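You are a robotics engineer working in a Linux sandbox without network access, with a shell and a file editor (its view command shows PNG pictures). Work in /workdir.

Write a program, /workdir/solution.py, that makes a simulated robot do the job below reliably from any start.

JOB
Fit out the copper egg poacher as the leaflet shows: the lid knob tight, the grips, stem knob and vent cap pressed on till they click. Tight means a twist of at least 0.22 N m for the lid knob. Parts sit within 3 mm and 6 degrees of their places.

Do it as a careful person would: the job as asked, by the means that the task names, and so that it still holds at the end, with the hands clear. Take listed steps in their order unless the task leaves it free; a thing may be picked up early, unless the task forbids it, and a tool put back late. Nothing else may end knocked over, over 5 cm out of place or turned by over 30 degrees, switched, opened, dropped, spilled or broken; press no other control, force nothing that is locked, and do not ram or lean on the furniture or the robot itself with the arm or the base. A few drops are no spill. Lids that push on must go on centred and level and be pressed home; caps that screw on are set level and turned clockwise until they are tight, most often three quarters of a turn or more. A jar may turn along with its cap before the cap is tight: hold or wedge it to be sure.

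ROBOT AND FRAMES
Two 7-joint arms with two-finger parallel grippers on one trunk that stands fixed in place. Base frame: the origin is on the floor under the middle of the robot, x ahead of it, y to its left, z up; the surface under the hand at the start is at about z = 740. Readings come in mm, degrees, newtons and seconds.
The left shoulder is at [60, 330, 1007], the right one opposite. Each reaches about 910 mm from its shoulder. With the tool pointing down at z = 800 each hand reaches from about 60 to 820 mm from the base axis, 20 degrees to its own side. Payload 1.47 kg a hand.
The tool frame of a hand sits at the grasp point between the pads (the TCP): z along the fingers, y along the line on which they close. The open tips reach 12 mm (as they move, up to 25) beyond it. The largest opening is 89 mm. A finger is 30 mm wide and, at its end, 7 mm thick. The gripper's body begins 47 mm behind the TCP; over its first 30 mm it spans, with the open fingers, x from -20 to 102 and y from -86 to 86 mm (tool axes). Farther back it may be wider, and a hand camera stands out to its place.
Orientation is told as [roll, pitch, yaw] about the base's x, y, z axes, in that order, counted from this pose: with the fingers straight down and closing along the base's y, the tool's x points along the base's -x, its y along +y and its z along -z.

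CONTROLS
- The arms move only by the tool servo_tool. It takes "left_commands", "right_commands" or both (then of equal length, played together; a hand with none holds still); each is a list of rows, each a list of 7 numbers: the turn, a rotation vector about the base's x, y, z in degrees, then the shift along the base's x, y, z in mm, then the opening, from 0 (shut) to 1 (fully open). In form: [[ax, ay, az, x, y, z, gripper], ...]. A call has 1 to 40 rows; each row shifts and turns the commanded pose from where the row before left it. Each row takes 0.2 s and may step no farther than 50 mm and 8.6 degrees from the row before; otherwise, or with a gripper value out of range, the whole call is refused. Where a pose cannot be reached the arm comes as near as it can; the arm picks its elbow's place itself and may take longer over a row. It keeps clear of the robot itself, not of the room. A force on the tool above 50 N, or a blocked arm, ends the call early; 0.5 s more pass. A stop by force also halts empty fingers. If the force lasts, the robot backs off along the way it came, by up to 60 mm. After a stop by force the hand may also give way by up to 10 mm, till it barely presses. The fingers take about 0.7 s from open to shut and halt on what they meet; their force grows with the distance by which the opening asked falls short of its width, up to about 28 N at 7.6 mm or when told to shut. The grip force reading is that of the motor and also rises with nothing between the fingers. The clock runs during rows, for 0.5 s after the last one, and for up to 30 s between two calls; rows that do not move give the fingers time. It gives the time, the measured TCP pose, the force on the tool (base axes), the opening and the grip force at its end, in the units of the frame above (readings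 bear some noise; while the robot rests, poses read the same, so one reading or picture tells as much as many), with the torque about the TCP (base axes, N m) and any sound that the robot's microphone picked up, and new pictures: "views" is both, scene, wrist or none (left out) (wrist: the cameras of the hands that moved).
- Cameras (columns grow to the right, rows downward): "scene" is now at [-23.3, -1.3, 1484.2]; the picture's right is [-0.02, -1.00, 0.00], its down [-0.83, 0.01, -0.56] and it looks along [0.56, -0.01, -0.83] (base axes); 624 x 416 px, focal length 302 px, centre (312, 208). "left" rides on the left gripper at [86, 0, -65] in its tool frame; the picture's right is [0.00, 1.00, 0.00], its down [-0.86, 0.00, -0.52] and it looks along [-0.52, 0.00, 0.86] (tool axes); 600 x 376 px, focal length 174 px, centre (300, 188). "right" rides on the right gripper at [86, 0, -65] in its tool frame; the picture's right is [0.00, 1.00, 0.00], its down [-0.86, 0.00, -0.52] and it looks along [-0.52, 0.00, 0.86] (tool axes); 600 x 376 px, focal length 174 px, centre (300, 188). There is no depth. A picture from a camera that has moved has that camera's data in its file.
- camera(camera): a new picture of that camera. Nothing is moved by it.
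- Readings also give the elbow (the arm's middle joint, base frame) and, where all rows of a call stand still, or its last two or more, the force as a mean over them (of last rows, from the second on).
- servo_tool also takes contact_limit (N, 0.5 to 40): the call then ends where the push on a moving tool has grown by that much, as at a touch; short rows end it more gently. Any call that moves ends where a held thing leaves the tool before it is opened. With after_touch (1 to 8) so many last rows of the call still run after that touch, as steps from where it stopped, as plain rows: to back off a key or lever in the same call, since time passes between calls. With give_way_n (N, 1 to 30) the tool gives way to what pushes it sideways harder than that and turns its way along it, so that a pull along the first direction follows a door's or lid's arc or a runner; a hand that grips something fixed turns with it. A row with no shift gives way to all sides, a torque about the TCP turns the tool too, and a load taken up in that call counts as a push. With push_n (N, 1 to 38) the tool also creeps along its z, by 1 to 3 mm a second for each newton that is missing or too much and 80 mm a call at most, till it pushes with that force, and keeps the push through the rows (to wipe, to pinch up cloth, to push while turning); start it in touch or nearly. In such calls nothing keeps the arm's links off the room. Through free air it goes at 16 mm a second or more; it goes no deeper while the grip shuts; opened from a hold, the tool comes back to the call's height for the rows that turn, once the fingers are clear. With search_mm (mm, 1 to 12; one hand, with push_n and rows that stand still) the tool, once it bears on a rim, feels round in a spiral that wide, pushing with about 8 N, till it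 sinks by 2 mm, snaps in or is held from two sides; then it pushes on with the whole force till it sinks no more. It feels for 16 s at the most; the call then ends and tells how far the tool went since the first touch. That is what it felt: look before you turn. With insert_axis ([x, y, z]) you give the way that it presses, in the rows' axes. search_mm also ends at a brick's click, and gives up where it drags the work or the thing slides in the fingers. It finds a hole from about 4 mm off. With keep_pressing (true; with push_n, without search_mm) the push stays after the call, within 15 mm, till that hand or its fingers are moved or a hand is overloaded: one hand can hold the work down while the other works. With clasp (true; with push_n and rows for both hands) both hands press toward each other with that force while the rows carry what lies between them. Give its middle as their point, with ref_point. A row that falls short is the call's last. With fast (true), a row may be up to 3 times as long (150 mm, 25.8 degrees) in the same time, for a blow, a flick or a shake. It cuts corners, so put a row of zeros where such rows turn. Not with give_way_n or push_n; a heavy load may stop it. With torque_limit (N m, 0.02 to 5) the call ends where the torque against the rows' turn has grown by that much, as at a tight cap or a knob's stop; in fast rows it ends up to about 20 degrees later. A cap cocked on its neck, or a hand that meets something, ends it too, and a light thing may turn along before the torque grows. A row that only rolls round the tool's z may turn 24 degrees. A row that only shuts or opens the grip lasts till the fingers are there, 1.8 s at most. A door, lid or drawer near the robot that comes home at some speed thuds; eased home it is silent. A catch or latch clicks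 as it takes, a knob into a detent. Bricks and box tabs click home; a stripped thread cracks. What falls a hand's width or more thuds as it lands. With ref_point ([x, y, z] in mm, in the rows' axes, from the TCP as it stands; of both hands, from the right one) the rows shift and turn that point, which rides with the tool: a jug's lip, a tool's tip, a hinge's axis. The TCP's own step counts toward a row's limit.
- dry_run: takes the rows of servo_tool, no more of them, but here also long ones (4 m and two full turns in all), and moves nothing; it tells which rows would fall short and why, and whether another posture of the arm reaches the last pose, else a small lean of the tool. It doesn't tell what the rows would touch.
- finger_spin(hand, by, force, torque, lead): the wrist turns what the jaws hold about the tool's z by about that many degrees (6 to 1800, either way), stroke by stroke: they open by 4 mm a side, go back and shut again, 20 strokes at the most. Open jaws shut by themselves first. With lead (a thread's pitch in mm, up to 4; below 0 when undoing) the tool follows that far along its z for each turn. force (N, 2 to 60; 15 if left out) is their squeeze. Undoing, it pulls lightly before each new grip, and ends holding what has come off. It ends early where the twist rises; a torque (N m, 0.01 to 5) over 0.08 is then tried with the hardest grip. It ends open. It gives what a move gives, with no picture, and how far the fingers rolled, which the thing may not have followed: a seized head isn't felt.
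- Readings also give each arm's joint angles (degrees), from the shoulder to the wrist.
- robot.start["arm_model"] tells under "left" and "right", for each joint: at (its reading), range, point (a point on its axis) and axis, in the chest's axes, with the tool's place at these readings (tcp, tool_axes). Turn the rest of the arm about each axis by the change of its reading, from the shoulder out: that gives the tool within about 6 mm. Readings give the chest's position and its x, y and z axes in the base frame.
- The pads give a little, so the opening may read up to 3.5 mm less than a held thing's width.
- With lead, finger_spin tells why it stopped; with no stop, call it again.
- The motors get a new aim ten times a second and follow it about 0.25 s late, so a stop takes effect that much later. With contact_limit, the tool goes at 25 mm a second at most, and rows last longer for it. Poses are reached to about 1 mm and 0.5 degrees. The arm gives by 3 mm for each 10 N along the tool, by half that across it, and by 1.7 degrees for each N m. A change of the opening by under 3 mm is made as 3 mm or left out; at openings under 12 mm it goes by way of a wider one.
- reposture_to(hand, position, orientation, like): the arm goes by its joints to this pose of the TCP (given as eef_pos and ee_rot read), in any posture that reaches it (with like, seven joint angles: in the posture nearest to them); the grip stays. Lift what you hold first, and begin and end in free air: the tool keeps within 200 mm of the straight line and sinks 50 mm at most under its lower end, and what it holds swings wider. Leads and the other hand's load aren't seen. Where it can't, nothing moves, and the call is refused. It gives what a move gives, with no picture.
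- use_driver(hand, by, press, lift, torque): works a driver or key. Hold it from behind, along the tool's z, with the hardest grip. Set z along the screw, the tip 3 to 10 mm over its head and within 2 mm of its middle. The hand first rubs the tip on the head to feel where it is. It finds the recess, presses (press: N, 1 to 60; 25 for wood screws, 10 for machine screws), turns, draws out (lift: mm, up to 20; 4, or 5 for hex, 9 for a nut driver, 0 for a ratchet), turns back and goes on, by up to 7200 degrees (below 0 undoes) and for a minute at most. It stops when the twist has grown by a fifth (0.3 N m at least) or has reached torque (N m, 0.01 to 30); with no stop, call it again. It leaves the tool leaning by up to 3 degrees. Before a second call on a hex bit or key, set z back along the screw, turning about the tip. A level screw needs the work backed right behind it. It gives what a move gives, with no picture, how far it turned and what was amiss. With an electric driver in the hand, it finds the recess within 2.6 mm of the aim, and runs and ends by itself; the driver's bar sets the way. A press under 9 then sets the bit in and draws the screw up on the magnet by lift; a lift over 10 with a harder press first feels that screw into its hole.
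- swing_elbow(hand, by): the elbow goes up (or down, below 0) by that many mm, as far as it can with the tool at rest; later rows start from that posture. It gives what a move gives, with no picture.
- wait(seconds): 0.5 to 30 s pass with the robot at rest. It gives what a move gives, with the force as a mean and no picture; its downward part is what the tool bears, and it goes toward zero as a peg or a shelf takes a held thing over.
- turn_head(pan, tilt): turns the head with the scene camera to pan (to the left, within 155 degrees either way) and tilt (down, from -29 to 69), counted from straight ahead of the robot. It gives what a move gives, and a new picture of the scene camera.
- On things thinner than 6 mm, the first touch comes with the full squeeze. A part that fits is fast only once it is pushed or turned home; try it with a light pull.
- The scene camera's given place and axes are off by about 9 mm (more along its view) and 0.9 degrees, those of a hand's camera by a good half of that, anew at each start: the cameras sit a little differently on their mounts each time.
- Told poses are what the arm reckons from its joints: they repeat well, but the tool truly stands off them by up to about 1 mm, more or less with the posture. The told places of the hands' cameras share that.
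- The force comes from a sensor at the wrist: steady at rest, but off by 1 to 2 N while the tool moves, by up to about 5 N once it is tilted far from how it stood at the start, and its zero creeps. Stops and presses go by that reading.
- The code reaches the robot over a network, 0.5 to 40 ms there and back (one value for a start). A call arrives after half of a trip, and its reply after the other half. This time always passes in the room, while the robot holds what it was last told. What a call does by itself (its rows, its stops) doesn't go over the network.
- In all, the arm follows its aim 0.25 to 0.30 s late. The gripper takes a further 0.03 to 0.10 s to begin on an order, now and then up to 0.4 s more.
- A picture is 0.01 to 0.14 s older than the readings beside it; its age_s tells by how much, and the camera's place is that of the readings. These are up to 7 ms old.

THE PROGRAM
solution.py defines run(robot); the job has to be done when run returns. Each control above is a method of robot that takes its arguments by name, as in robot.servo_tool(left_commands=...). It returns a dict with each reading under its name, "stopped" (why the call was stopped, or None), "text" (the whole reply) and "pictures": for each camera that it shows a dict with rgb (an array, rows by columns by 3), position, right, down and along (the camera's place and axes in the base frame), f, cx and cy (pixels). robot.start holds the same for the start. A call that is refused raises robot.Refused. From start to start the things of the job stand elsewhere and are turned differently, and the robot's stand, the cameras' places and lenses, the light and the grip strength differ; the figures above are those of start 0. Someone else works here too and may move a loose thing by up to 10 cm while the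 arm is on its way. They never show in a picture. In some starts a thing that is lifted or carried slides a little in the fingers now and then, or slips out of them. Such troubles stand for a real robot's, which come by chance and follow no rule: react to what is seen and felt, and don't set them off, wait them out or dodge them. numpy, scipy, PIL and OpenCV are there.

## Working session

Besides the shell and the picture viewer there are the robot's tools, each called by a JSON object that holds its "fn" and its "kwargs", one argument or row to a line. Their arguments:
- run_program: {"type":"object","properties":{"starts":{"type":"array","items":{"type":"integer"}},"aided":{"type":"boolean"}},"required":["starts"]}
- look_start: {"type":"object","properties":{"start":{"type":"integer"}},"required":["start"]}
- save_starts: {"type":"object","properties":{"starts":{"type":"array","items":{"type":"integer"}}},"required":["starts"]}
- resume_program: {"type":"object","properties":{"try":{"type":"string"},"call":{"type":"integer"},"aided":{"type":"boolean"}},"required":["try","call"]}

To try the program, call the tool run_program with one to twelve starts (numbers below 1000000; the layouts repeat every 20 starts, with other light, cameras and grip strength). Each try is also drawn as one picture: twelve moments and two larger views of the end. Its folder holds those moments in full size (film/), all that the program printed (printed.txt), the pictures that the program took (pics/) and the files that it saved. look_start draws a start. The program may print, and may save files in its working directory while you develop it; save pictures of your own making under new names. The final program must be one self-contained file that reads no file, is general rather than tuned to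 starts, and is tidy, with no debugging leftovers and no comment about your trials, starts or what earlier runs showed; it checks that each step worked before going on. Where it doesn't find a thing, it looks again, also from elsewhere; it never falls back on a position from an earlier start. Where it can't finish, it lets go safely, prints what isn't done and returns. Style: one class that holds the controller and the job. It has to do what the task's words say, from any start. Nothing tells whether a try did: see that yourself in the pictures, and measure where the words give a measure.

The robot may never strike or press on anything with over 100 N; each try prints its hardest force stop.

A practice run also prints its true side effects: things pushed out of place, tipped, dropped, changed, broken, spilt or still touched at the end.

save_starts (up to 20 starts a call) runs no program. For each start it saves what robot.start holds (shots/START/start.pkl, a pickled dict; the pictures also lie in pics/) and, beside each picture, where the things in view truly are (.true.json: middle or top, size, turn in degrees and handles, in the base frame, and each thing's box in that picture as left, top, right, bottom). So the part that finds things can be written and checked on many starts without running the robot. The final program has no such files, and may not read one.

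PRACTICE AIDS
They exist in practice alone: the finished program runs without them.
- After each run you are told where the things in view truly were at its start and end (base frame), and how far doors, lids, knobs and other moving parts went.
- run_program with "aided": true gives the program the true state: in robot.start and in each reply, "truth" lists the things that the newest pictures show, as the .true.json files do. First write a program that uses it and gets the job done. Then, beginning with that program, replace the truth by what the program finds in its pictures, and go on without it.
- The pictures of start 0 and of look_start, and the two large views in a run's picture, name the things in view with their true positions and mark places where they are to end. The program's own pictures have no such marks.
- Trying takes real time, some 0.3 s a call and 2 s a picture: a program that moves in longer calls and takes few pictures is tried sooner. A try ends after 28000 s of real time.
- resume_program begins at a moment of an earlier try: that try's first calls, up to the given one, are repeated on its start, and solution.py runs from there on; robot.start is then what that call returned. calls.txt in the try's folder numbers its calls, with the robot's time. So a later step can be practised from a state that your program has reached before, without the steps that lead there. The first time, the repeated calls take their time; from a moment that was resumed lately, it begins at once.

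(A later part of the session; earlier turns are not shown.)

```bash
cd /workdir; cat src/30_survey.py
```

```text
    # ----------------------------------------------------------------- detection

    def on_table(self, points, inset=0.0):
        offset = points[..., :2] - self.table.centre
        return np.all(np.abs(offset @ self.table.axes.T) < self.table.half - inset, -1)

    @staticmethod
    def overlap(thing, place):
        posts = posts_of(thing)
        return bool(np.any(np.hypot(*(posts[:, :2] - place[:2]).T) < posts[:, 3] + 4))

    def spots(self, view, what, level):
        """Places where a patch of a thing's colour and size stands alone against the table."""
        height, *radii = what.spot
        cell = radii[-1] / 7
        reach = np.abs(self.table.axes.T) @ self.table.half + radii[-1]
        low, high = self.table.centre - reach, self.table.centre + reach
        if view.camera in SIDES:
            span = 1.3 * (view.origin[2] - TABLE) + 60
            low, high = np.maximum(low, view.origin[:2] - span), np.minimum(high, view.origin[:2] + span)
        columns, rows = (np.arange(a, max(b, a + 20 * cell), cell) for a, b in zip(low, high))
        origin, axes = self.lens(view)
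        lens = np.array([[view.f, 0, view.centre[0]], [0, view.f, view.centre[1]], [0, 0, 1]])
        plane = np.c_[[cell, 0, 0], [0, cell, 0], np.r_[low, level + height] - origin]
        plan = cv2.warpPerspective(view.colours[what.colour] * view.open, lens @ axes @ plane,
                                   (len(columns), len(rows)), flags=cv2.INTER_LINEAR | cv2.WARP_INVERSE_MAP)
        distance = cell * np.hypot(*np.mgrid[-7:8, -7:8])
        inner, outer = ((distance >= a) & (distance <= b) for a, b in (radii[:2], radii[2:]))
        score = cv2.GaussianBlur(cv2.filter2D(plan, -1, inner / inner.sum() - outer / outer.sum()), (0, 0), 0.7)
        peaks = np.argwhere((score > 0.3) & (score == cv2.dilate(score, np.ones((7, 7), np.uint8))))
        found = []
        for row, column in sorted(peaks.tolist(), key=lambda peak: -score[peak[0], peak[1]]):
            place = np.array([columns[column], rows[row], level, 0.0])
            pixels, seen = self.pixels(view, placed(rings((radii[2], height), (radii[3], height), count=24), place))
            if (self.on_table(place, 5) and seen.mean() > 0.55 and (place[:3] - origin) @ axes[2] > 0
                    and self.sample(view.colours["table"], pixels[seen]).mean() > 0.35):
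                found.append(place)
        return found[:what.count + 5]

    def detect(self, view, kinds=KINDS, known=(), level=TABLE):
        """Sightings of the things that a picture shows, other than the known ones."""
        found = []
        for what in kinds:
            for spot in self.spots(view, what, level):
                if any(self.overlap(other, spot) for other in (*known, *(f for f in found if f.score > 0.75))):
                    continue
                inside = self.project(view, placed(rings((what.spot[2] * 0.8, what.spot[0]), count=24), spot))
                darker, lighter = np.percentile(self.sample(view.colours["light"], inside), [25, 75])
                if what.colour == "black" and darker > -0.35 or what is CUP and lighter < -0.5:
                    continue
                pose, score = self.locate([view], what, spot, lift=True)
                if score > 0.55 and apart(pose, spot) < what.spot[2] + 8 and abs(pose[2] - level) < 30:
                    eye, middle = self.lens(view)[0], pose[:3] + what.spot[0] * UP
                    ray = (middle - eye) / (middle - eye)[2]
                    found.append(Record(kind=what, score=score, view=view, apparent=pose,
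                                        pose=pose + np.r_[ray * (level - pose[2]), 0]))
        return self.sift(sorted(found, key=lambda seen: -seen.score - seen.kind.spot[2] / 400))

    def sift(self, candidates, known=()):
        """Leaves out each thing that would share its room with a known or an earlier one."""
        kept = []
        for thing in candidates:
            if not any(self.overlap(other, thing.pose) or self.overlap(thing, other.pose) for other in (*known, *kept)):
                kept.append(thing)
        return kept

    def gather(self, sightings, known=()):
        """Makes things of the sightings that agree, the best attested first."""
        things = []
        for seen in sorted(sightings, key=lambda seen: -seen.score):
            same = [thing for thing in things if thing.kind is seen.kind and apart(thing.pose, seen.pose) < 36]
            if not same:
                same = [loose_thing(seen.kind, seen.pose.copy())]
                things += same
            thing = min(same, key=lambda thing: apart(thing.pose, seen.pose))
            thing.sightings.append(seen)
            thing.pose[:2] = np.mean([seen.pose[:2] for seen in thing.sightings], 0)
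        things.sort(key=lambda thing: -sum((seen.score - 0.4) ** 2 for seen in thing.sightings))
        return self.sift(things, known)

    def find_table(self, view):
        """The table's top, as the rectangle round the largest patch of its colour."""
        patch = cv2.morphologyEx(((view.colours["table"] > 0.5) & (view.colours["light"] > -0.6)).astype(np.uint8),
                                 cv2.MORPH_OPEN, np.ones((7, 7), np.uint8))
        contour = max(cv2.findContours(patch, cv2.RETR_EXTERNAL, cv2.CHAIN_APPROX_SIMPLE)[0], key=cv2.contourArea)
        centre, size, angle = cv2.minAreaRect(self.under(view, contour[:, 0])[:, :2].astype(np.float32))
        self.table = Record(centre=np.array(centre), half=np.array(size) / 2,
                            axes=np.array([heading(angle)[:2], heading(angle + 90)[:2]]))

    def find_leaflet(self, view):
        """The middle of the leaflet's foot, and the way that it leans."""
        shares = np.linspace(0, 1, 10, endpoint=False)[:, None, None]
        border = (SHEET + shares * (np.roll(SHEET, -1, 0) - SHEET)).reshape(-1, 3) - SHEET.mean(0)
        white = cv2.GaussianBlur(view.colours["white"], (0, 0), 2)
        feet = box(range(350, 1150, 14), range(-500, 500, 16), [TABLE])
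        feet = feet[self.on_table(feet)]
        tries = []
        for yaw in range(-40, 41, 5):
            inner, outer = (self.project(view, feet[:, None] + placed(SHEET.mean(0) + scale * border, [0, 0, 0, yaw]))
                            for scale in (0.92, 1.1))
            score = (self.sample(white, inner) - self.sample(white, outer)).mean(1)
            tries.append((score.max(), yaw, score.argmax()))
        score, yaw, foot = max(tries)
        if score > 0.3:
            self.leaflet, _ = self.fit([view], [outline("white", SHEET)], np.r_[feet[foot], yaw], (6, 4, 2))

    def calibrate(self, camera, things, things_move):
        """Finds how a camera sits on its mount, from the things that its pictures show."""
        places = np.array([thing.pose * [1, 1, 1, 0] for thing in things])
        sightings = [(k, thing.kind.body or thing.kind.marks, seen)
                     for k, thing in enumerate(things) for seen in thing.sightings]
        poses = [seen.apparent for _, _, seen in sightings]

        def moved(change):
            shifts = things_move * np.pad(change[6:].reshape(-1, 2), ((0, 0), (0, 2)))
            return [places[k] + shifts[k] + [0, 0, 0, seen.apparent[3]] for k, _, seen in sightings], shifts

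        for scale in (2.0, 0.6, 0.3, 0.3):
            matches = [self.match(seen.view, shapes, pose, 1.5 if scale > 1 else 2.5)
                       for (_, shapes, seen), pose in zip(sightings, poses)]
            change, left = best_change(
                lambda change: np.concatenate([self.misfit(match, pose, change[:6])
                                               for match, pose in zip(matches, moved(change)[0])]),
                [0.1] * 3 + [1.0] * 3 + [0.02] * 2 * len(things), scale)
            poses, shifts = moved(change)
            self.mounts[camera], places = self.mounts[camera] + change[:6], places + shifts
        return np.median(np.abs(left))

    # ---------------------------------------------------------------- the layout

    def loose(self, what=None):
        """The parts that lie about."""
        return [thing for thing in self.things if thing.base is None and thing.kind is not PAN
                and (what is None or thing.kind is what)]

    def fitted(self, what):
        return [thing for thing in self.things if thing.kind is what and (thing.base is not None or what is PAN)]

    def assembly(self):
        return without(self.things, *self.loose())

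    def anchor(self):
        """What shows best where the poacher stands: its lid once that is on, else the pan."""
        return next(iter(self.fitted(LID) + self.fitted(PAN)), None)

    def forget(self, thing, near):
        """Strikes a part off the layout; it is to be looked for near a place."""
        self.things = without(self.things, thing)
        self.lost.append(Record(kind=thing.kind, near=near))

    @staticmethod
    def unfit(part):
        """Marks a part that rests in the poacher as one to be taken out."""
        part.base, part.pose = None, np.pad(part.pose, (0, 2))

    def relocate(self, thing, pose):
        """Notes a thing's new pose; what is fitted to it goes along."""
        thing.pose = pose
        for other in self.things:
            if other.base is thing:
                self.relocate(other, within(pose, other.local))

    def relocate_poacher(self, pose):
        """Notes the anchor's new pose for the whole poacher."""
        anchor, pan = self.anchor(), self.fitted(PAN)[0]
        if anchor is pan:
            pose = np.r_[pose[:3], pan.pose[3] + wrap(pose[3] - pan.pose[3], 180)]
        self.relocate(pan, within(pose, relative(anchor.pose, pan.pose)))

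    def in_sight(self, views, thing):
        """The views that show a thing from near by."""
        points = placed(rings((thing.kind.spot[2], thing.kind.spot[0]), count=12), thing.pose)
        return [view for view in views if self.pixels(view, points)[1].mean() > 0.7
                and apart(view.origin, thing.pose) < 1.2 * (view.origin[2] - TABLE) + 40]

    def review(self, views):
        """Brings the layout up to date with some pictures; gives the things that aren't where they were."""
        anchor = self.anchor()
        on_table = [thing for thing in self.loose() if standing(thing) and not raised(thing.pose)]
        missed, confirmed = [], []
        for thing in on_table + [anchor] * (anchor is not None):
            showing = self.in_sight(views, thing)
            if showing:
                pose, score = self.fit(showing, thing.shapes, thing.pose)
                (confirmed if score > 0.45 else missed).append(thing)
                if score > 0.45 and len(showing) > 1 and thing is not anchor:
                    thing.pose = pose
        if not without([anchor], *missed):
            level = anchor.pose[2]
            for new in self.gather([seen for view in views for seen in self.detect(view, [anchor.kind], level=level)]):
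                pose, score = self.locate([seen.view for seen in new.sightings], anchor.kind, new.pose)
                if score > 0.5:
                    self.relocate_poacher(pose)
                    break
        known = without(self.things, *without(missed, anchor))
        for new in self.gather([seen for view in views for seen in self.detect(view, known=known)], known):
            new.pose, score = self.locate([seen.view for seen in new.sightings], new.kind, new.pose)
            if score < (0.5 if len(new.sightings) > 1 else 0.7):
                continue
            if sum(thing.kind is new.kind for thing in self.things) == new.kind.count:
                doubtful = without([thing for thing in on_table if thing.kind is new.kind], *confirmed)
                if not doubtful or len(new.sightings) == 1 and len(without(doubtful, *missed)) == len(doubtful):
                    continue
                gone = min(doubtful, key=lambda thing: apart(thing.pose, new.pose) + 200 * len(without([thing], *missed)))
                self.things, on_table = without(self.things, gone), without(on_table, gone)
            new.sightings = []
            self.things.append(new)
            confirmed.append(new)
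        return missed

    def tour(self, hand, middle):
        """Pictures of a hand's half of the table and of its middle, from all sides."""
        side, shoulder, views = SIDES[hand], self.arms[hand].point[0], []
        for offset, height, turns in (((-70, 290 * side), 1000, (-135, -45, 45, 135)), ((-30, 0), 930, (120, 0, -120))):
            azimuth = bearing(middle + offset - shoulder[:2])
            place = shoulder + np.clip(apart(middle + offset, shoulder), 300, 640) * heading(azimuth)
            for turn in turns:
                self.travel(hand, np.r_[place[:2], height], azimuth + 180 + side * turn)
                views.append(self.snap(hand))
        return views

    def survey(self):
        """Looks over the whole table with all cameras, and calibrates those that aren't yet."""
        for hand in SIDES:
            self.park(hand)
        scene = self.snap("scene")
        self.find_table(scene)
        self.find_leaflet(scene)
        sightings = self.detect(scene)
        middle = next((seen.pose[:2] for seen in sightings if seen.kind is PAN), self.table.centre - [80, 0])
        for hand in SIDES:
            self.set_opening(hand, FULL_OPEN)
            views = self.tour(hand, middle)
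            self.park(hand)
            if not self.mounts[hand].any():
                things = self.gather([seen for view in views for seen in self.detect(view) if seen.score > 0.65])
                things = [thing for thing in things if len(thing.sightings) > 1]
                if not things:
                    raise RuntimeError(f"the {hand} hand's camera shows nothing of the poacher")
                self.calibrate(hand, things, things_move=True)
            self.things = without(self.things, *without(self.review(views), self.anchor()))
        if not self.mounts["scene"].any():
            for thing in self.things:
                thing.sightings = [seen for seen in sightings if seen.kind is thing.kind and seen.score > 0.65
                                   and apart(seen.pose, thing.pose) < 50][:1]
            self.calibrate("scene", [thing for thing in self.things if thing.sightings], things_move=False)
            self.find_table(scene)
            self.find_leaflet(scene)

    def stands(self, hand, target, last_yaw):
        """Sets of poses from which a hand's camera looks at a point from near by, the nearest sets first."""
        shoulder = self.arms[hand].point[0]
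        for aside, above in itertools.product((0, 40, 80), range(75, 200, 20)):
            stands = []
            for turn in range(0, 360, 30):
                yaw, reach = last_yaw + turn, apart(target, shoulder)
                reach = np.clip(reach + np.clip((NEAREST + FARTHEST) / 2 - reach, -aside, aside), NEAREST, FARTHEST)
                place = np.r_[(shoulder + reach * heading(bearing(target - shoulder)))[:2], target[2] + above]
                ray = (target - place + 86 * heading(yaw)) / (above + 65)
                joints = self.posture(hand, place, yaw, roll_limit=170)
                if (joints is not None and -0.05 < ray @ heading(yaw) < 0.8 and abs(ray @ heading(yaw + 90)) < 0.8
                        and self.clearance(hand, joints) > 14):
                    stands.append(Record(place=place, yaw=yaw, ray=ray, roll=joints[6], detour=abs(wrap(turn)),
                                         cost=above / 400 + aside / 150))
            yield stands
            if len(stands) > 8:
                return

    def look(self, hand, target, last_yaw=0.0, count=2):
        """Pictures of a point from sides as far apart as can be."""
        def merit(chosen):
            spread = min(np.linalg.norm(a.ray - b.ray) for a, b in itertools.combinations(chosen, 2))
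            return spread - chosen[0].cost - min(stand.detour for stand in chosen) / 600

        choices = [chosen for stands in self.stands(hand, target, last_yaw)
                   for chosen in itertools.combinations(stands, min(count, max(len(stands), 2)))]
        if not choices:
            raise RuntimeError(f"the {hand} hand can't get a look at {np.round(target)}")
        chosen = sorted(max(choices, key=merit), key=lambda stand: stand.roll)
        views = []
        for stand in chosen[::1 if chosen[0].detour > chosen[-1].detour else -1]:
            self.travel(hand, stand.place, stand.yaw)
            views.append(self.snap(hand))
        return views
```

```bash
cd /workdir; cat src/35_hunt.py
```

```text
    # -------------------------------------------------------------- fallen parts

    def unexplained(self, view, colour):
        """How much of a colour each pixel shows that neither the leaflet nor a known thing accounts for."""
        pixels = np.moveaxis(np.indices(view.open.shape)[::-1], 0, -1)
        mask = view.open * self.on_table(self.under(view, pixels), 6)
        pieces = [placed(shape.points, thing.pose) for thing in self.things for shape in thing.kind.solid
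                  if colour in (shape.colour, thing.kind.colour)]
        if self.leaflet is not None:
            pieces.append(placed(SHEET, self.leaflet))
        origin, axes = self.lens(view)
        for piece in pieces:
            if ((piece - origin) @ axes[2]).max() > 20:
                hull = cv2.convexHull(np.clip(self.project(view, piece), -9999, 9999).astype(np.int32))
                cv2.fillConvexPoly(mask, hull, 0)
                cv2.polylines(mask, [hull], True, 0, 3)
        return view.colours[colour] * mask

    def leads(self, views, what):
        """Places on the table or on the poacher where pictures agree on a stray patch of a part's colour."""
        size, colour = what.spot[2], what.solid[what is LID].colour
        cell = np.clip(size / 2, 4, 12)
        points = box(np.arange(100, 1000, cell), np.arange(-750, 750, cell), TABLE + np.arange(6, size + 14, cell))
        for pan in self.fitted(PAN):
            around = np.arange(-140, 140, cell)
            points = np.vstack([points, pan.pose[:3] + box(around, around, np.arange(6, 110, cell))])
        points = points[self.on_table(points)]
        votes, voters = np.zeros(len(points)), np.full(len(points), 1.5)
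        for view in views:
            pixels, seen = self.pixels(view, points)
            blur = 0.45 * size * view.f / (view.origin[2] - TABLE + 20)
            stray = self.unexplained(view, colour)
            patch = (cv2.GaussianBlur(stray - 0.3 * view.colours["table"], (0, 0), blur)
                     - 0.7 * cv2.GaussianBlur(stray, (0, 0), 3 * blur))
            votes[seen] += self.sample(patch, pixels[seen])
            voters += seen
        votes, found = votes / voters - (points[:, 2] - TABLE) / 5000, []
        while len(found) < 4 and votes.max() > 0.01:
            found.append(np.r_[points[votes.argmax()], votes.max()])
            votes[np.linalg.norm(points - found[-1][:3], axis=1) < size + 16] = 0
        return found

    def edge_evidence(self, view, shapes, centres, turns, blur):
        """How well a picture's edges bear out each of many guesses of a part's middle and axes."""
        origin, axes = self.lens(view)
        blur = max(0.8, blur * view.f / np.linalg.norm(centres[0] - origin))
        middles, turned = ((centres - origin) @ axes.T).astype(np.float32), (axes @ turns).astype(np.float32)
        ways = rings((1, 0), count=16)[:, :2].astype(np.float32)
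        slopes, total, length = {}, 0.0, 0.0
        for colour in {"light", *(shape.colour for shape in shapes if shape.colour)}:
            down, right = np.gradient(cv2.GaussianBlur(view.colours[colour].astype(np.float32), (0, 0), blur))
            slopes[colour] = (right + 1j * down) * np.float32(2.5 * blur) * view.open
        steps = slopes["light"] ** 2 / (np.abs(slopes["light"]) ** 2 + 0.08 ** 2)
        for shape in shapes:
            local = turned @ shape.points[::3 if len(shape.points) > 24 else 1].T.astype(np.float32) + middles[..., None]
            corners = view.f * local[:, :2] / np.maximum(local[:, 2:], 1)
            corners = np.take_along_axis(corners[:, 0] + 1j * corners[:, 1], (ways @ corners).argmax(2), 1)
            sides = np.roll(corners, -1, 1) - corners
            lengths = np.abs(sides) + 1e-6
            against = 1j * sides.conj() / lengths
            for share in (0.2, 0.8):
                pixels = corners + share * sides
                at = tuple(np.clip(part + centre + 0.5, 0, size - 1).astype(int) for part, centre, size
                           in zip((pixels.imag, pixels.real), view.centre[::-1], view.open.shape))
                edge = 0.35 * (steps[at] * against ** 2).real
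                if shape.colour:
                    edge += np.clip((slopes[shape.colour][at] * against).real * (1 if shape.hole else -1), -0.2, 0.7)
                total, length = total + (edge * lengths).sum(1), length + lengths.sum(1)
        return total / length

    def guesses(self, views, what, lead):
        """Breeds guesses of how a part lies near a place; gives the best unlike ones, with each view's evidence."""
        chance, pivot, size = np.random.default_rng(0), what.spot[0] * UP, what.spot[2]
        shapes = [outline(shape.colour, shape.points - pivot, shape.hole) for shape in what.solid]
        extremes, flat = np.vstack([shape.points[::3] for shape in shapes]), what in (RACK, LID)
        others = np.array([UP] + [placed(pivot, thing.pose) for thing in self.things if thing.kind is what])

        def jolts(count, angle):
            return Rotation.from_rotvec(chance.normal(0, math.radians(angle), (count, 3))).as_matrix()

        def twists(count):
            return Rotation.from_rotvec(chance.uniform(0, 2 * math.pi, (count, 1)) * UP).as_matrix()

        count = 16000 if size > 20 else 4000
        centres = lead + chance.normal(0, min(0.35 * size, 16), (count, 3))
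        turns = jolts(count, 18 if flat else 120) @ twists(count)
        for quota, spread in zip(np.geomspace(5, 25, 11), np.geomspace(min(0.12 * size, 6), 0.03 * min(size, 25), 11)):
            evidence = np.array([self.edge_evidence(view, shapes, centres, turns, spread) for view in views])
            sunk = TABLE - 1.5 - centres[:, 2] - (turns[:, 2] @ extremes.T).min(1)
            taken = np.linalg.norm(centres[:, None] - others, axis=2).min(1) < 0.8 * size
            order = np.argsort(np.maximum(sunk, 0) / 50 + taken - evidence.mean(0))[:1500]
            ways = (turns[order, :, 2] * (8 if flat else 1.8)).round() @ [1, 50, 2500]
            ranks = np.tril(ways[:, None] == ways).sum(1)
            found = [(tilted_pose(centres[k] - turns[k] @ pivot, turns[k]), evidence[:, k])
                     for k in order[ranks == 1][:6]]
            best = order[ranks <= quota][:200]
            parents = np.r_[best, np.repeat(best, 8)]
            centres, turns, children = centres[parents], turns[parents], len(parents) - len(best)
            centres[-children:] += chance.normal(0, 0.9 * spread, (children, 3))
            turns[-children:] = jolts(children, 60 * spread / size) @ turns[-children:]
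            turns[-children::4] = turns[-children::4] @ twists(children // 4)
        return found

    def settle(self, views, what, pose):
        """Fits a part's model, turned freely, to its edges."""
        axes, pivot = attitude(pose), what.spot[0] * UP
        shapes = [outline(None if what.colour == "grey" else shape.colour, (shape.points - pivot) @ axes.T, shape.hole)
                  for shape in what.solid]
        found, score = self.fit(views, shapes, np.r_[placed(pivot, pose), 0, 0, 0], (2.5, 2, 1.5, 1.5), [1] * 6)
        axes = attitude(found) @ axes
        pose = tilted_pose(found[:3] - axes @ pivot, axes)
        if what is CUP:
            pose = self.find_tab(views, pose)
        elif what is LID:
            pose[3] = self.find_turn(views, what, pose)[3]
        return pose, score

    def bore_evidence(self, views, what, pose):
        """Above zero where pictures show dark holes in what would be a part's underside, below where they don't."""
        total = 0.0
        for view, bore in itertools.product(views, what.bores):
            ray = view.origin - pose[:3]
            facing = -attitude(pose)[:, 2] @ ray / np.linalg.norm(ray)
            hole, face = (self.project(view, placed(rings((radius, 0), at=bore, count=12), pose)) for radius in (1, 5.5))
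            if facing > 0.3 and self.shown(view.open, face).all():
                contrast = np.median(self.sample(view.colours["light"], face)) - self.sample(view.colours["light"], hole).mean()
                total += facing * (min(contrast, 0.5) - 0.15)
        return total

    def identify(self, views, what, lead):
        """The pose of a part that lies any way near a place, and the share of its outline that bears it out."""
        found = []
        for pose, evidence in self.guesses(views, what, lead):
            showing = [view for view, share in zip(views, evidence) if share >= 0.4 * evidence.max()] or views
            found.append((*self.settle(showing, what, pose), evidence.mean(), showing))
        pose, score, evidence, showing = max(found, key=lambda each: each[1] + 2 * each[2])
        flipped = tilted_pose(placed(what.solid[0].points[:, 2].max() * UP, pose), attitude(pose) * [-1, 1, -1])
        if (self.bore_evidence(showing, what, flipped) > self.bore_evidence(showing, what, pose)
                or what is COLLAR and tilt_of(pose) > 90):
            pose = self.settle(showing, what, flipped)[0]
        return pose, score

    def nearest_hand(self, place):
        """The hand that has a place most nearly in the middle of its reach."""
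        return min(SIDES, key=lambda hand: abs(apart(place, self.arms[hand].point[0]) - (NEAREST + FARTHEST) / 2))

    def look_about(self, target, count):
        hand = self.nearest_hand(target)
        self.make_way_for(hand)
        self.set_opening(hand, FULL_OPEN)
        return self.look(hand, target, 50.0 * self.setbacks, count)

    def found_at(self, what, pose):
        """A part that was found; it stands if it is level on the table, or in a place that awaits it."""
        task = STEP_OF[what.name]
        if tilt_of(pose) < 7 and abs(pose[2] - TABLE) < 3.5:
            return loose_thing(what, np.r_[pose[:2], TABLE, pose[3]])
        if tilt_of(pose) < 7 and task is self.undone()[0]:
            for goal in (within(self.fitted(task.base)[0].pose, place) for place in self.open_places(task)):
                if apart(pose, goal) < 3 and abs(pose[2] - goal[2] - task.rest) < 3.5:
                    return loose_thing(what, np.r_[pose[:2], goal[2] + task.rest, pose[3]])
        return loose_thing(what, pose)

    def follow_up(self, what, leads):
        """Looks closely at places where a part may lie, until it is found; tells whether it was."""
        size = what.spot[2]
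        self.suspects = [np.r_[lead[:2], lead[2] + 0.7 * size, size + 10] for lead in leads]
        try:
            for lead in leads:
                pose, score = self.identify(self.look_about(lead[:3] + 0.7 * size * UP, 6), what, lead[:3])
                if score > 0.52:
                    self.things.append(self.found_at(what, pose))
                    return True
            return False
        finally:
            self.suspects = []

    def seek(self, loss):
        """Looks for a part that may lie any way up: round a place, and then all over the table."""
        what, near = loss.kind, loss.near
        if sum(thing.kind is what for thing in self.things) == what.count:
            return
        pan = self.fitted(PAN)[0]
        over_pan = near is not None and apart(near, pan.pose) < 130
        if near is not None:
            leads = self.leads(self.look_about(np.r_[near[:2], TABLE + 90], 4), what)
            if self.follow_up(what, leads[:2] + [pan.pose[:3] + 55 * UP] * (over_pan and what is RACK) + leads[2:]):
                return
        if over_pan and what is STEM_KNOB and self.fitted(RACK):
            self.unfit(self.fitted(RACK)[0])
            self.lost.append(Record(kind=what, near=pan.pose))
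            return
        for hand in sorted(SIDES, key=lambda hand: apart(pan.pose if near is None else near, self.arms[hand].point[0])):
            self.make_way_for(hand)
            self.set_opening(hand, FULL_OPEN)
            if self.follow_up(what, self.leads(self.tour(hand, pan.pose[:2]), what)):
                return
        raise RuntimeError(f"the {what.name} is nowhere to be seen")
```

```bash
cd /workdir; cat src/40_plan.py
```

```text
    # ------------------------------------------------------------------ planning

    def within_reach(self, hand, points):
        distance = np.linalg.norm(np.asarray(points)[..., :2] - self.arms[hand].point[0][:2], axis=-1)
        return (distance > NEAREST) & (distance < FARTHEST)

    def grasp(self, hand, thing, yaw, pose):
        """The way to take hold of a standing part in order to fit it, or None if the hand can't get there."""
        held = STEP_OF[thing.kind.name].hold
        place = placed(held.point, pose) + fingertip(held.width) * UP
        over = place + (thing.kind.posts[:, 2].max() - held.point[2] + 12) * UP
        joints = self.posture(hand, place, yaw)
        if joints is None or self.posture(hand, over, yaw) is None:
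            return None
        for spare in (14, 7):
            gap = self.clearance(hand, joints, held.width + spare, [thing])
            if gap > (-2 if raised(pose) else 3):
                return Record(hand=hand, thing=thing, width=held.width, slack=3, yaw=yaw, lean=PLUMB, place=place,
                              over=over, opening=held.width + spare, roll=joints[6],
                              cost=abs(joints[6]) / 60 - min(gap, 20) - spare + apart(place, self.arms[hand].point[0]) / 50)
        return None

    def grasps(self, hand, thing, pose):
        turn = STEP_OF[thing.kind.name].hold.turn
        if apart(pose, self.arms[hand].point[0]) > 760:
            return []
        yaws = range(0, 360, 30) if turn is None else pose[3] + turn + np.array([0, 180])
        return list(filter(None, (self.grasp(hand, thing, yaw, pose) for yaw in yaws)))

    def open_places(self, task):
        """The places of a step that are still empty, in the frame of their base."""
        if task.kind is LID:
            pan = self.fitted(PAN)[0].pose
            return [max(task.places, key=lambda place: heading(pan[3] + place[3]) @ [-1, -1, 0])]
        return [place for place in task.places if all(apart(place, part.local) > 20 for part in self.fitted(task.kind))]

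    def settings(self, hand, task, place, turn):
        """The ways to fit a part that is held with this turn against the hand."""
        base = self.fitted(task.base)[0]
        goal, width = within(base.pose, place), task.hold.width
        seat = placed(task.hold.point, goal) + fingertip(width) * UP
        skip = [thing for thing in self.assembly() if task.kind is not VENT_CAP or thing.kind is not LID_KNOB]
        options = []
        for yaw in goal[3] - turn + np.arange(0, 360, task.kind.period or 30):
            joints = self.posture(hand, seat, yaw)
            if joints is not None and self.posture(hand, seat + (task.entry + 14) * UP, yaw) is not None:
                gap = self.clearance(hand, joints, width + 8, skip)
                if gap > 3:
                    options.append(Record(place=place, yaw=yaw, roll=joints[6],
                                          cost=abs(joints[6]) / 60 - min(gap, 20)
                                          + apart(seat, self.arms[hand].point[0]) / 50))
        return options

    def plan(self, task, things, hands=SIDES, pose=None):
        """The best way to take one of these parts straight to a place, or None."""
        plans, known = [], {}
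        for thing in things:
            for hand in sorted(set(hands) - {thing.shuns}):
                for grasp in self.grasps(hand, thing, thing.pose if pose is None else pose):
                    turn = ((thing.pose if pose is None else pose)[3] - grasp.yaw) * (task.kind.period > 0)
                    if (hand, turn) not in known:
                        known[hand, turn] = [option for place in self.open_places(task)
                                             for option in self.settings(hand, task, place, turn)]
                    plans += [Record(grasp=grasp, place=option.place, yaw=option.yaw,
                                     cost=grasp.cost + option.cost + abs(option.roll - grasp.roll) / 12)
                              for option in known[hand, turn]]
        return min(plans, key=lambda plan: plan.cost, default=None)

    def closing_lines(self, thing):
        """Lines on which the fingers could shut on a part, each with its pinch, its width and a cost.

        A small part may also be gripped anyhow, merely to get it out into the open.
        """
        axes, pinches, lines = attitude(thing.pose), STEP_OF[thing.kind.name].pinches, []
        turns = np.arange(0, 360, 15 if tilt_of(thing.pose) > 20 else 30)
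        around = Rotation.from_rotvec(np.radians(turns)[:, None] * axes[:, 2]).apply(heading(bearing(axes[:, 2]) + 90))
        for each in pinches:
            ways = around if each.across is None else [axes[:, each.across], -axes[:, each.across]]
            doubt = self.chance.uniform(0, 25 * self.setbacks)
            lines += [(way, each, each.width, doubt) for way in ways if abs(way[2]) < 0.65]
        if thing.kind.spot[2] < 20 and 20 < tilt_of(thing.pose) < 160:
            lines += [(heading(turn), pinches[0], np.ptp(thing.kind.points @ (heading(turn) @ axes)), 150) for turn in turns]
        return lines

    def pinches(self, thing):
        """Ways for the fingers to get round a part however it lies; those that right it best come first."""
        axes, found = attitude(thing.pose), []
        solid, pads = placed(thing.kind.points, thing.pose), box((0, -7, 7, -11.5, 11.5), [0], (9, 6, 4.5, 2.5, 1))
        for (way, each, width, cost), pitch in itertools.product(self.closing_lines(thing), (0, -8, 8, -16, 16, -30, 30, -45, 45)):
            yaw, lean = bearing(way) - 90, (pitch, math.degrees(math.asin(way[2])))
            tool = tool_axes(yaw, lean)
            release, left = righting(axes[:, 2] @ tool)
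            depths = pads[:, 2] + each.span * abs(axes[:, 2] @ tool[:, 2])
            places = placed(each.point, thing.pose) - (pads * [1, 0, -1] + fingertip(width) * UP) @ tool.T
            down = -tool_axes(0, (release, 0))[2]
            drop = (hand_outline(width) @ down).max() + 1 - ((solid - places[:, None]) @ tool @ down).max(1)
            costs = (cost + max(left - 12, 0) + 5 * np.maximum(drop, 0) + 0.4 * abs(pitch) + 0.8 * abs(lean[1])
                     + 0.4 * np.abs(pads[:, 0]) - 3 * np.minimum(depths, 9) + 1000 * (depths < 4.4))
            for spare in (14, 7):
                shape = hand_outline(width + spare, 9)
                points = places[:, None] + (shape + (fingertip(width) - fingertip(width + spare)) * UP) @ tool.T
                local = (points - thing.pose[:3]) @ axes
                own = np.maximum(gaps_to(thing.kind.posts, local).min(-1), -local[..., 2]).min(1)
                margins = 0.05 * (fingertip(width) - shape[:, 2])
                fit = (own > 0.4) & (costs < 800) & ((points[..., 2] - margins).min(1) > TABLE + 1.4)
                if not fit.any():
                    continue
                gaps = (self.room(points[fit], [thing]) - margins).min(1)
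                total = np.where(gaps > 1.2, costs[fit] - 2 * np.minimum(gaps, 10) - 1.5 * spare, np.inf)
                if np.isfinite(total.min()):
                    place = places[fit][total.argmin()]
                    found.append(Record(thing=thing, width=width, slack=3 if left < 150 else 8, yaw=yaw, lean=lean,
                                        place=place, over=place - max(35, width / 2 + 22) * tool[:, 2],
                                        opening=width + spare, cost=total.min()))
        return sorted(found, key=lambda grasp: grasp.cost)

    def gets_there(self, hand, grasp):
        """Whether an arm can go down the line of a grasp."""
        postures = [self.posture(hand, place, grasp.yaw, grasp.lean) for place in np.linspace(grasp.place, grasp.over, 3)]
        return (all(joints is not None and self.clearance(hand, joints, grasp.opening, [grasp.thing]) > 1
                    for joints in postures) and np.abs(postures[0] - postures[-1]).max() < 40)

    def free_spots(self, thing, near, wish, keep_out):
        """Places on the table with room for a part and for the fingers, the nearest and roomiest first."""
        radius = thing.kind.spot[3]
        spots = box(range(200, 760, 15), range(-520, 521, 15), [TABLE])
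        spots = spots[self.on_table(spots, radius + wish - 20)]
        gaps = self.room(spots, [thing]) - radius
        if keep_out is not None:
            gaps = np.minimum(gaps, gaps_to(keep_out, spots).min(1) - radius)
        cost = np.linalg.norm(spots[:, :2] - near[:2], axis=1) - 6 * np.minimum(gaps, wish)
        return spots[gaps > 6][np.argsort(cost[gaps > 6])]

    def landing(self, hand, load, keep_out=None, onward=True):
        """A way to set down a part, as upright as can be, on a free spot; with onward, it can be fitted from there."""
        thing, task = load.thing, STEP_OF[load.thing.kind.name]
        pitch, left = righting(load.axes[:, 2])
        lean = PLUMB if abs(pitch) < 0.5 else (pitch, 0.0)
        lowest = np.vstack([load.offset + thing.kind.points @ load.axes.T, hand_outline(load.width)]) @ tool_axes(0, lean)[2]
        middle = load.offset + thing.kind.spot[0] * load.axes[:, 2]
        spots = self.free_spots(thing, thing.pose, 45 if left < 1 else 90, keep_out)
        handy = self.within_reach(hand, spots)
        if onward:
            goals = [within(self.fitted(task.base)[0].pose, place) for place in self.open_places(task)]
            handy &= np.any([self.within_reach(each, spots) & self.within_reach(each, goals).any() for each in SIDES], 0)
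        tried = []
        for spot in spots[handy]:
            if len(tried) == 12:
                break
            if any(apart(spot, other) < 40 for other in tried):
                continue
            tried.append(spot)
            for yaw in load.grasp.yaw + np.array([0, 45, -45, 90, -90, 135, -135, 180]):
                tool = tool_axes(yaw, lean)
                place = spot - tool @ middle * [1, 1, 0] - lowest.min() * UP
                there = Record(hand=hand, thing=thing, yaw=yaw, lean=lean, place=place, over=place + 40 * UP,
                               opening=load.width + 14, pose=tilted_pose(place + tool @ load.offset, tool @ load.axes))
                if left < 1:
                    there.pose = np.r_[spot, there.pose[3]]
                if self.gets_there(hand, there) and (left >= 1 or not onward or self.plan(task, [thing], pose=there.pose)):
                    return there
        return None

    def plan_shift(self, things, hands=SIDES, keep_out=None, onward=True):
        """A way to shift one of these parts to a better spot: a grasp and a landing, or None."""
        tries = 0
        for grasp in sorted((grasp for thing in things for grasp in self.pinches(thing)), key=lambda grasp: grasp.cost):
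            for hand in sorted(set(hands) - {grasp.thing.shuns}, key=lambda hand: hand != self.nearest_hand(grasp.place)):
                if tries < 16 and apart(grasp.place, self.arms[hand].point[0]) < 850 and self.gets_there(hand, grasp):
                    grasp.hand, tries = hand, tries + 1
                    landing = self.landing(hand, held_as(grasp, grasp.place), keep_out, onward)
                    if landing is not None:
                        return grasp, landing
        return None

    def handy(self, pan):
        """Whether both hands reach the middle of a pan that stands there, and one or the other all of it."""
        places = placed([(LUG, 0, 0), (-LUG, 0, 0), (VENT, 0, 0), (-VENT, 0, 0), *HOLES], pan)
        return (all(self.within_reach(hand, pan) for hand in SIDES)
                and np.any([self.within_reach(hand, places) for hand in SIDES], 0).all())

    def plan_slide(self, away_from=None):
        """The easiest way to slide the pan by a lug to a handy place, with the parts that are in its way."""
        pan, options = self.fitted(PAN)[0], []
        loose = without(self.loose(), away_from)
        for change in np.c_[box(range(-260, 161, 20), range(-200, 201, 20), [0]).repeat(5, 0),
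                            np.tile([0, 45, -45, 90, -90], 22 * 21)]:
            goal = pan.pose + change
            if not (all(self.handy(goal + [dx, 0, 0, 0]) for dx in (-15, 15)) and self.on_table(goal, 140)):
                continue
            poses = pan.pose + np.linspace(0, 1, 9)[:, None] * change
            swept = np.vstack([np.c_[placed(PAN.posts[:, :3], pose), PAN.posts[:, 3]] for pose in poses])
            if away_from is not None:
                distances = [apart(pose, middle_of(away_from)) for pose in poses]
                ends = gaps_to(swept[-len(PAN.posts):], middle_of(away_from) * [1, 1, 0])
                if min(distances) < distances[0] or ends.min() < away_from.kind.spot[3] + 40:
                    continue
            if (self.room(swept[:, :3] * [1, 1, 0] + (TABLE + 50) * UP, self.things) - swept[:, 3]).min() < 0:
                continue
            in_way = [thing for thing in loose if gaps_to(swept, thing.pose[:3]).min() < thing.kind.spot[3] + 6]
            options.append(Record(poses=poses, swept=swept, in_way=in_way,
                                  cost=math.hypot(*change[:2]) + abs(change[3]) / 2 + 120 * len(in_way)))
        for option in sorted(options, key=lambda option: option.cost)[:40]:
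            for hand in SIDES:
                for lug in STEP_OF[GRIP.name].places:
                    gripped = all(apart(lug, place) > 1 for place in self.open_places(STEP_OF[GRIP.name]))
                    width, tips = (56.2, LUG_TOP + 2) if gripped else (47.0, LUG_TOP - 10)
                    for turn in (0, 180):
                        local = np.array([lug[0] * 1.03, 0, tips + fingertip(width), turn])
                        path = [within(pose, local) for pose in option.poses]
                        postures = [self.posture(hand, pose[:3], pose[3]) for pose in path]
                        if (all(joints is not None for joints in postures)
                                and np.ptp([joints[6] for joints in postures]) < 160
                                and all(self.clearance(hand, joints, width + 14, self.assembly() + option.in_way) > 4
                                        for joints in postures)):
                            return Record(hand=hand, width=width, local=local, **vars(option))
        return None
```

```bash
cd /workdir; cat src/50_work.py
```

```text
    # ---------------------------------------------------------- taking and leaving

    def examine(self, grasp):
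        """Measures a part from close by, just before it is taken; tells whether it is where it was."""
        hand, thing = grasp.hand, grasp.thing
        self.make_way_for(hand)
        if not standing(thing) or raised(thing.pose):
            return True
        self.set_opening(hand, grasp.opening)
        with shunning(grasp):
            views = self.look(hand, top_of(thing), grasp.yaw)
        before = thing.pose
        pose, score = self.locate(views, thing.kind, before, align=True)
        if score > 0.5:
            thing.pose = pose
        self.review(views)
        if score <= 0.5:
            self.forget(thing, before)
            return False
        thing.pose = pose
        return apart(pose, before) < 12

    def close_on(self, grasp):
        """Lowers the open fingers round something and shuts them; tells whether they have it."""
        hand = grasp.hand
        self.set_opening(hand, grasp.opening)
        self.travel(hand, grasp.over, grasp.yaw, grasp.lean)
        if not self.feel_to(hand, grasp.place) or np.linalg.norm(self.tcp(hand) - grasp.place) < 2.5:
            self.set_opening(hand, 0.0)
            if abs(self.width(hand) - grasp.width) < grasp.slack:
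                return True
            self.set_opening(hand, grasp.opening)
        self.servo(hand, grasp.over - self.tcp(hand))
        return False

    def take(self, grasp):
        """Grips a part, and notes how it sits in the fingers."""
        hand, thing = grasp.hand, grasp.thing
        with shunning(grasp):
            taken = self.close_on(grasp)
        if not taken:
            self.forget(thing, thing.pose)
            raise RuntimeError(f"the {hand} hand missed the {thing.kind.name}")
        load = self.held[hand] = held_as(grasp, self.tcp(hand))
        load.width, load.turn = self.width(hand), thing.pose[3] - self.yaw(hand)
        if thing.kind is GRIP:
            load.turn -= wrap(load.turn, 90)

    def let_go(self, hand, pose, spread):
        """Takes the push off a part, opens the fingers and draws them clear of it."""
        load, self.held[hand] = self.held[hand], None
        load.thing.pose = pose
        self.opening[hand] = load.width + spread
        self.servo(hand, 0.25 * self.push(hand) * (self.push(hand) > 5) * UP, rest=3)
        tops = [top_of(thing)[2] for thing in self.things if apart(thing.pose, pose) < 100]
        self.servo(hand, (max(tops) + 40 - self.tcp(hand)[2]) * UP)

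    def set_down(self, landing, trusted=True):
        """Puts a part on the table; unless it is sure to stand there, it is then to be looked for."""
        hand, load = landing.hand, self.held[landing.hand]
        level = standing(load.thing)
        (self.carry if level else self.hoist)(hand, landing.place + (12 if level else 22) * UP, landing.yaw, landing.lean)
        self.feel_to(hand, landing.place - (2 if level else 6) * UP)
        self.let_go(hand, landing.pose, 14)
        if not (level and trusted):
            self.forget(load.thing, landing.pose)

    def put_away(self, hand):
        """Gets rid of a part that a hand still holds after a setback."""
        load = self.held[hand]
        if load.engaged:
            self.let_go(hand, np.r_[self.tcp(hand) + self.axes(hand) @ load.offset, 0], 10)
            self.forget(load.thing, load.thing.pose)
            return
        landing = self.landing(hand, load, onward=False)
        if landing is None:
            raise RuntimeError(f"there is no room to set down the {load.thing.kind.name}")
        self.set_down(landing, trusted=False)

    def shift(self, things, keep_out=None):
        """Stands one of these parts where it is easier to take, or out of the way; tells whether there is a way."""
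        onward = keep_out is None and standing(things[0])
        plan = self.plan_shift(things, SIDES, keep_out, onward)
        if plan is None:
            return False
        grasp = plan[0]
        if self.examine(grasp):
            if standing(grasp.thing):
                plan = self.plan_shift([grasp.thing], [grasp.hand], keep_out, onward)
            if plan is not None:
                self.take(plan[0])
                self.set_down(plan[1])
        return True

    def make_room(self, thing):
        """Moves away what keeps the fingers from a part."""
        middle, pan = middle_of(thing), self.fitted(PAN)[0]

        def gap(other):
            return gaps_to(posts_of(other), middle * [1, 1, 0]).min()

        if apart(middle, pan.pose) < PAN_BORE:
            removable = self.fitted(CUP) or ([] if self.fitted(STEM_KNOB) else self.fitted(RACK))
            if removable and not self.fitted(LID):
                self.unfit(min(removable, key=gap))
                return
        else:
            for other in sorted([pan, *without(self.loose(), thing)], key=gap):
                if gap(other) < thing.kind.spot[3] + 60 and (
                        self.slide_pan(thing) if other is pan else self.shift([other], np.array([[*middle, 110]]))):
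                    return
        self.forget(thing, middle)
        raise RuntimeError(f"no hand can get hold of the {thing.kind.name}")

    # --------------------------------------------------------------- the poacher

    def sight_poacher(self, views):
        """Measures where the poacher stands; tells whether it is about where it was."""
        anchor = self.anchor()
        pose, score = self.fit(views, anchor.shapes, anchor.pose, (7, 3, 1.5, 1.5), align=True)
        if score > 0.4:
            self.relocate_poacher(pose)
        return score > 0.4

    def find_poacher(self, hand, yaw=None, at=None):
        """Looks at the poacher with an empty hand, and for it if it has moved; gives the pictures."""
        for wider in (False, False, True, False):
            self.make_way_for(hand)
            top = top_of(self.anchor())
            views = self.look(hand, top if at is None else np.r_[at[:2], top[2]],
                              self.fitted(PAN)[0].pose[3] + 90 if yaw is None else yaw)
            found = self.sight_poacher(views)
            self.review(views)
            if found:
                return views
            yaw = at = None
            if wider:
                self.survey()
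        raise RuntimeError("the poacher isn't where it was")

    def slide_pan(self, away_from=None):
        """Slides the pan by a lug to a handy place, or first clears its way; tells whether there is a way."""
        plan = self.plan_slide(away_from)
        if plan is None or plan.in_way:
            return plan is not None and self.shift(plan.in_way, keep_out=plan.swept)
        hand, pan = plan.hand, self.fitted(PAN)[0]
        self.set_opening(hand, plan.width + 14)
        self.find_poacher(hand)
        if apart(pan.pose, plan.poses[0]) > 6:
            return True
        start = within(pan.pose, plan.local)
        if not self.close_on(Record(hand=hand, width=plan.width, slack=3, opening=plan.width + 14, place=start[:3],
                                    over=start[:3] + 40 * UP, yaw=start[3], lean=PLUMB)):
            raise RuntimeError(f"the {hand} hand missed the pan's lug")
        path = [within(pose + pan.pose - plan.poses[0], plan.local) for pose in plan.poses]
        for move in np.diff(path, axis=0):
            if self.servo(hand, move[:3], move[3], stride=5, contact_limit=20):
                break
        self.relocate(pan, within(np.r_[self.tcp(hand)[:2], start[2], self.yaw(hand)], relative(plan.local, np.zeros(4))))
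        self.set_opening(hand, plan.width + 14)
        self.servo(hand, 45 * UP)
        self.find_poacher(hand)
        if away_from is not None:
            self.forget(away_from, away_from.pose)
        return True

    # ------------------------------------------------------------------- fitting

    def lower_in(self, hand, task, plan):
        """Brings a part to its place and lowers it in; where it lands on an edge, it feels round for the way."""
        load, anchor = self.held[hand], self.anchor()
        goal = within(self.fitted(task.base)[0].pose, plan.place)
        if task.fixing and raised(load.thing.pose):
            return self.tcp(hand) + (goal[2] - load.thing.pose[2]) * UP
        yaw = plan.yaw + (wrap(goal[3] - load.turn - plan.yaw, task.kind.period) if task.kind.period else 0)
        seat = goal[:3] - tool_axes(yaw) @ load.offset
        self.carry(hand, seat + (task.entry + 10) * UP, yaw)
        pose, score = self.fit([self.snap(hand)], anchor.shapes, anchor.pose, (5, 2, 1.5))
        if score < 0.2 or apart(within(pose, relative(anchor.pose, goal)), goal) > 4:
            raise RuntimeError("the poacher isn't where it was")
        for searches_left in (2, 1, 0):
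            self.feel_to(hand, np.r_[self.aim[hand][:2] if searches_left < 2 else seat[:2], seat[2] + task.rest - 2.5])
            if searches_left and self.tcp(hand)[2] > seat[2] + task.rest + 3.5:
                self.servo(hand, rest=2, push_n=8, search_mm=3)
            if self.tcp(hand)[2] < seat[2] + task.rest + 3.5:
                return seat
        raise RuntimeError(f"the {task.kind.name} doesn't go in")

    def press_home(self, hand):
        """Pushes harder and harder until a click is heard; without one, a light pull tells whether it holds."""
        load = self.held[hand]
        for force in range(11, 30, 3):
            if not load.clicked:
                self.servo(hand, rest=3, push_n=force)
        if not load.clicked:
            self.servo(hand, 0.3 * self.push(hand) * UP, rest=2)
            if not self.feel_to(hand, self.tcp(hand) + 8 * UP):
                raise RuntimeError(f"the {load.thing.kind.name} doesn't click")
            self.servo(hand, rest=3, push_n=4)

    def grip_anew(self, hand, place):
        """Opens the fingers on the knob, turns the hand back and shuts them; gives the twist read while open."""
        load, self.held[hand] = self.held[hand], None
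        try:
            self.opening[hand] = load.width + 12
            self.servo(hand, 0.3 * max(self.push(hand), 0) * UP, rest=2)
            self.swing(hand, self.posture(hand, place, bearing(place - self.arms[hand].point[0]) - 25))
            idle = self.twist(hand)
            self.set_opening(hand, 0.0)
            return idle
        finally:
            self.held[hand] = load

    def tighten(self, hand, idle, push):
        """Turns the knob on in small steps while a push holds the lid still; tells whether it got tight."""
        self.servo(hand, rest=3, push_n=push, keep_pressing=True)
        turned = 0.0
        while self.twist(hand) - idle < TIGHT and turned < 32:
            turn = np.clip(45 * (TIGHT + idle - self.twist(hand)), 1.5, 6)
            self.servo(hand, turn=-turn, rest=1, push_n=push, keep_pressing=True)
            turned += turn
        return self.twist(hand) - idle >= TIGHT

    def screw_home(self, hand, seat):
        """Turns the knob down its thread stroke by stroke, until it is tight."""
        place, push = np.r_[seat[:2], self.tcp(hand)[2]], 15
        self.held[hand].engaged = True
        for _ in range(12):
            roll = self.joints(hand)[6]
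            stopped = self.servo(hand, turn=-min(310, 160 + SIDES[hand] * roll), push_n=6, torque_limit=0.12)
            place[2] = max(seat[2], place[2] - PITCH * abs(self.joints(hand)[6] - roll) / 360)
            idle = self.grip_anew(hand, place)
            if stopped:
                if self.tighten(hand, idle, push):
                    return
                push = min(push + 3, 24)
                self.grip_anew(hand, place)
        raise RuntimeError("the lid knob doesn't get tight")

    def judge(self, views, part):
        """The pose of a part that merely rests in its place, and what is wrong with it, if anything."""
        base, what, pose = part.base, part.kind, part.pose
        if what is LID:
            base.pose = self.fit(views, base.shapes[1:], base.pose)[0]
            pose = self.find_turn(views, what, pose)
        pose, score = self.fit(views, part.shapes, pose, (3, 2, 1.5), (1, 1, 0, what in (RACK, LID)))
        if what is CUP:
            pose = self.find_tab(views, pose)
        error = relative(within(base.pose, part.place), pose)
        if score < 0.36 or math.hypot(*error[:2]) > 3.5:
            return pose, "astray"
        if what is LID or what is RACK and score > 0.5:
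            part.local = relative(base.pose, pose)
            self.relocate(part, pose)
        return pose, "turned" if what.period and abs(wrap(error[3], what.period)) > 4 else None

    def inspect(self, hand, views, part):
        """Tells whether a part sits well; if a second look also shows that it doesn't, it counts as loose again."""
        pose, fault = self.judge(views, part)
        if fault and self.refits < 8 and not any(thing.base is part for thing in self.things):
            pose, fault = self.judge(self.look(hand, top_of(part), self.yaw(hand) + 45, 4), part)
            if fault:
                print(f"the {part.kind.name} is {fault} and is fitted again")
                part.base, part.pose, self.refits = None, pose, self.refits + 1
            if fault == "astray":
                self.forget(part, pose)
        return part.base is not None

    def fit_part(self, task, plan):
        """Takes one part of a step to its place, fixes it there and checks it."""
        hand, part, base = plan.grasp.hand, plan.grasp.thing, self.fitted(task.base)[0]
        views = self.find_poacher(hand, plan.yaw, within(base.pose, plan.place))
        beneath = self.fitted(RACK) * (base.kind is RACK) + self.fitted(CUP) * (task.kind is LID)
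        if not all(self.inspect(hand, views, each) for each in beneath) or not self.examine(plan.grasp):
            return
        plan = self.plan(task, [part], [hand])
        if plan is None:
            return
        self.take(plan.grasp)
        seat = self.lower_in(hand, task, plan)
        if task.fixing == "press":
            self.press_home(hand)
        elif task.fixing == "screw":
            self.screw_home(hand, seat)
        part.base, part.place, part.local, part.shapes = base, plan.place, plan.place, task.seated
        self.let_go(hand, within(base.pose, plan.place), 10)
        if task.kind is GRIP:
            grips = [grip.local for grip in self.fitted(GRIP)]
            base.shapes = (PAN.body + [outline("black", placed(GRIP_SHAPE, grip)) for grip in grips]
                           + [lug for lug in PAN.marks if all(lug.points[0, 0] * grip[0] < 0 for grip in grips)])
        views = self.find_poacher(hand, plan.yaw, part.pose)
        if not task.fixing:
            self.inspect(hand, views, part)

    # ------------------------------------------------------------------- the job

    def undone(self):
        return [task for task in STEPS if len(self.fitted(task.kind)) < task.kind.count]

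    def advance(self):
        """Does the next thing that needs doing."""
        task = self.undone()[0]
        holding = [hand for hand in SIDES if self.held[hand] is not None]
        astray = without(self.loose(), *filter(standing, self.loose()))
        parts = [part for part in self.loose(task.kind) if raised(part.pose)] or self.loose(task.kind)
        if holding:
            self.put_away(holding[0])
        elif astray:
            self.shift(astray) or self.make_room(astray[0])
        elif self.lost:
            self.seek(self.lost.pop())
        elif not (parts and self.fitted(PAN)):
            self.survey()
            if self.fitted(PAN):
                self.lost += [Record(kind=each.kind, near=None) for each in self.undone()[:1]]
        elif self.handy(self.fitted(PAN)[0].pose) or not self.slide_pan():
            plan = self.plan(task, parts)
            if plan is not None:
                self.fit_part(task, plan)
            elif raised(parts[0].pose):
                self.unfit(parts[0])
            else:
                self.shift(parts) or self.make_room(parts[0])

    def finish(self):
        """Empties the hands, takes them away, and tells what isn't done."""
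        for hand in SIDES:
            try:
                if self.held[hand] is not None:
                    self.put_away(hand)
                self.park(hand)
            except (RuntimeError, self.robot.Refused) as trouble:
                print(f"while clearing the hands: {trouble}")
        missing = [f"{task.kind.count - len(self.fitted(task.kind))} x {task.kind.name}" for task in self.undone()]
        print("not fitted: " + ", ".join(missing) if missing else "the poacher is fitted out")

    def work(self):
        """Goes on until all is fitted, or until many tries in a row have brought no part further."""
        most, tries = 0, 0
        while self.undone() and tries < 40 and self.setbacks < 8:
            try:
                self.advance()
            except (RuntimeError, self.robot.Refused) as trouble:
                print(f"setback: {trouble}")
                self.setbacks += 1
            tries += 1
            if len(self.assembly()) > most:
                most, tries, self.setbacks = len(self.assembly()), 0, 0
        self.finish()


def run(robot):
    PoacherJob(robot).work()
```

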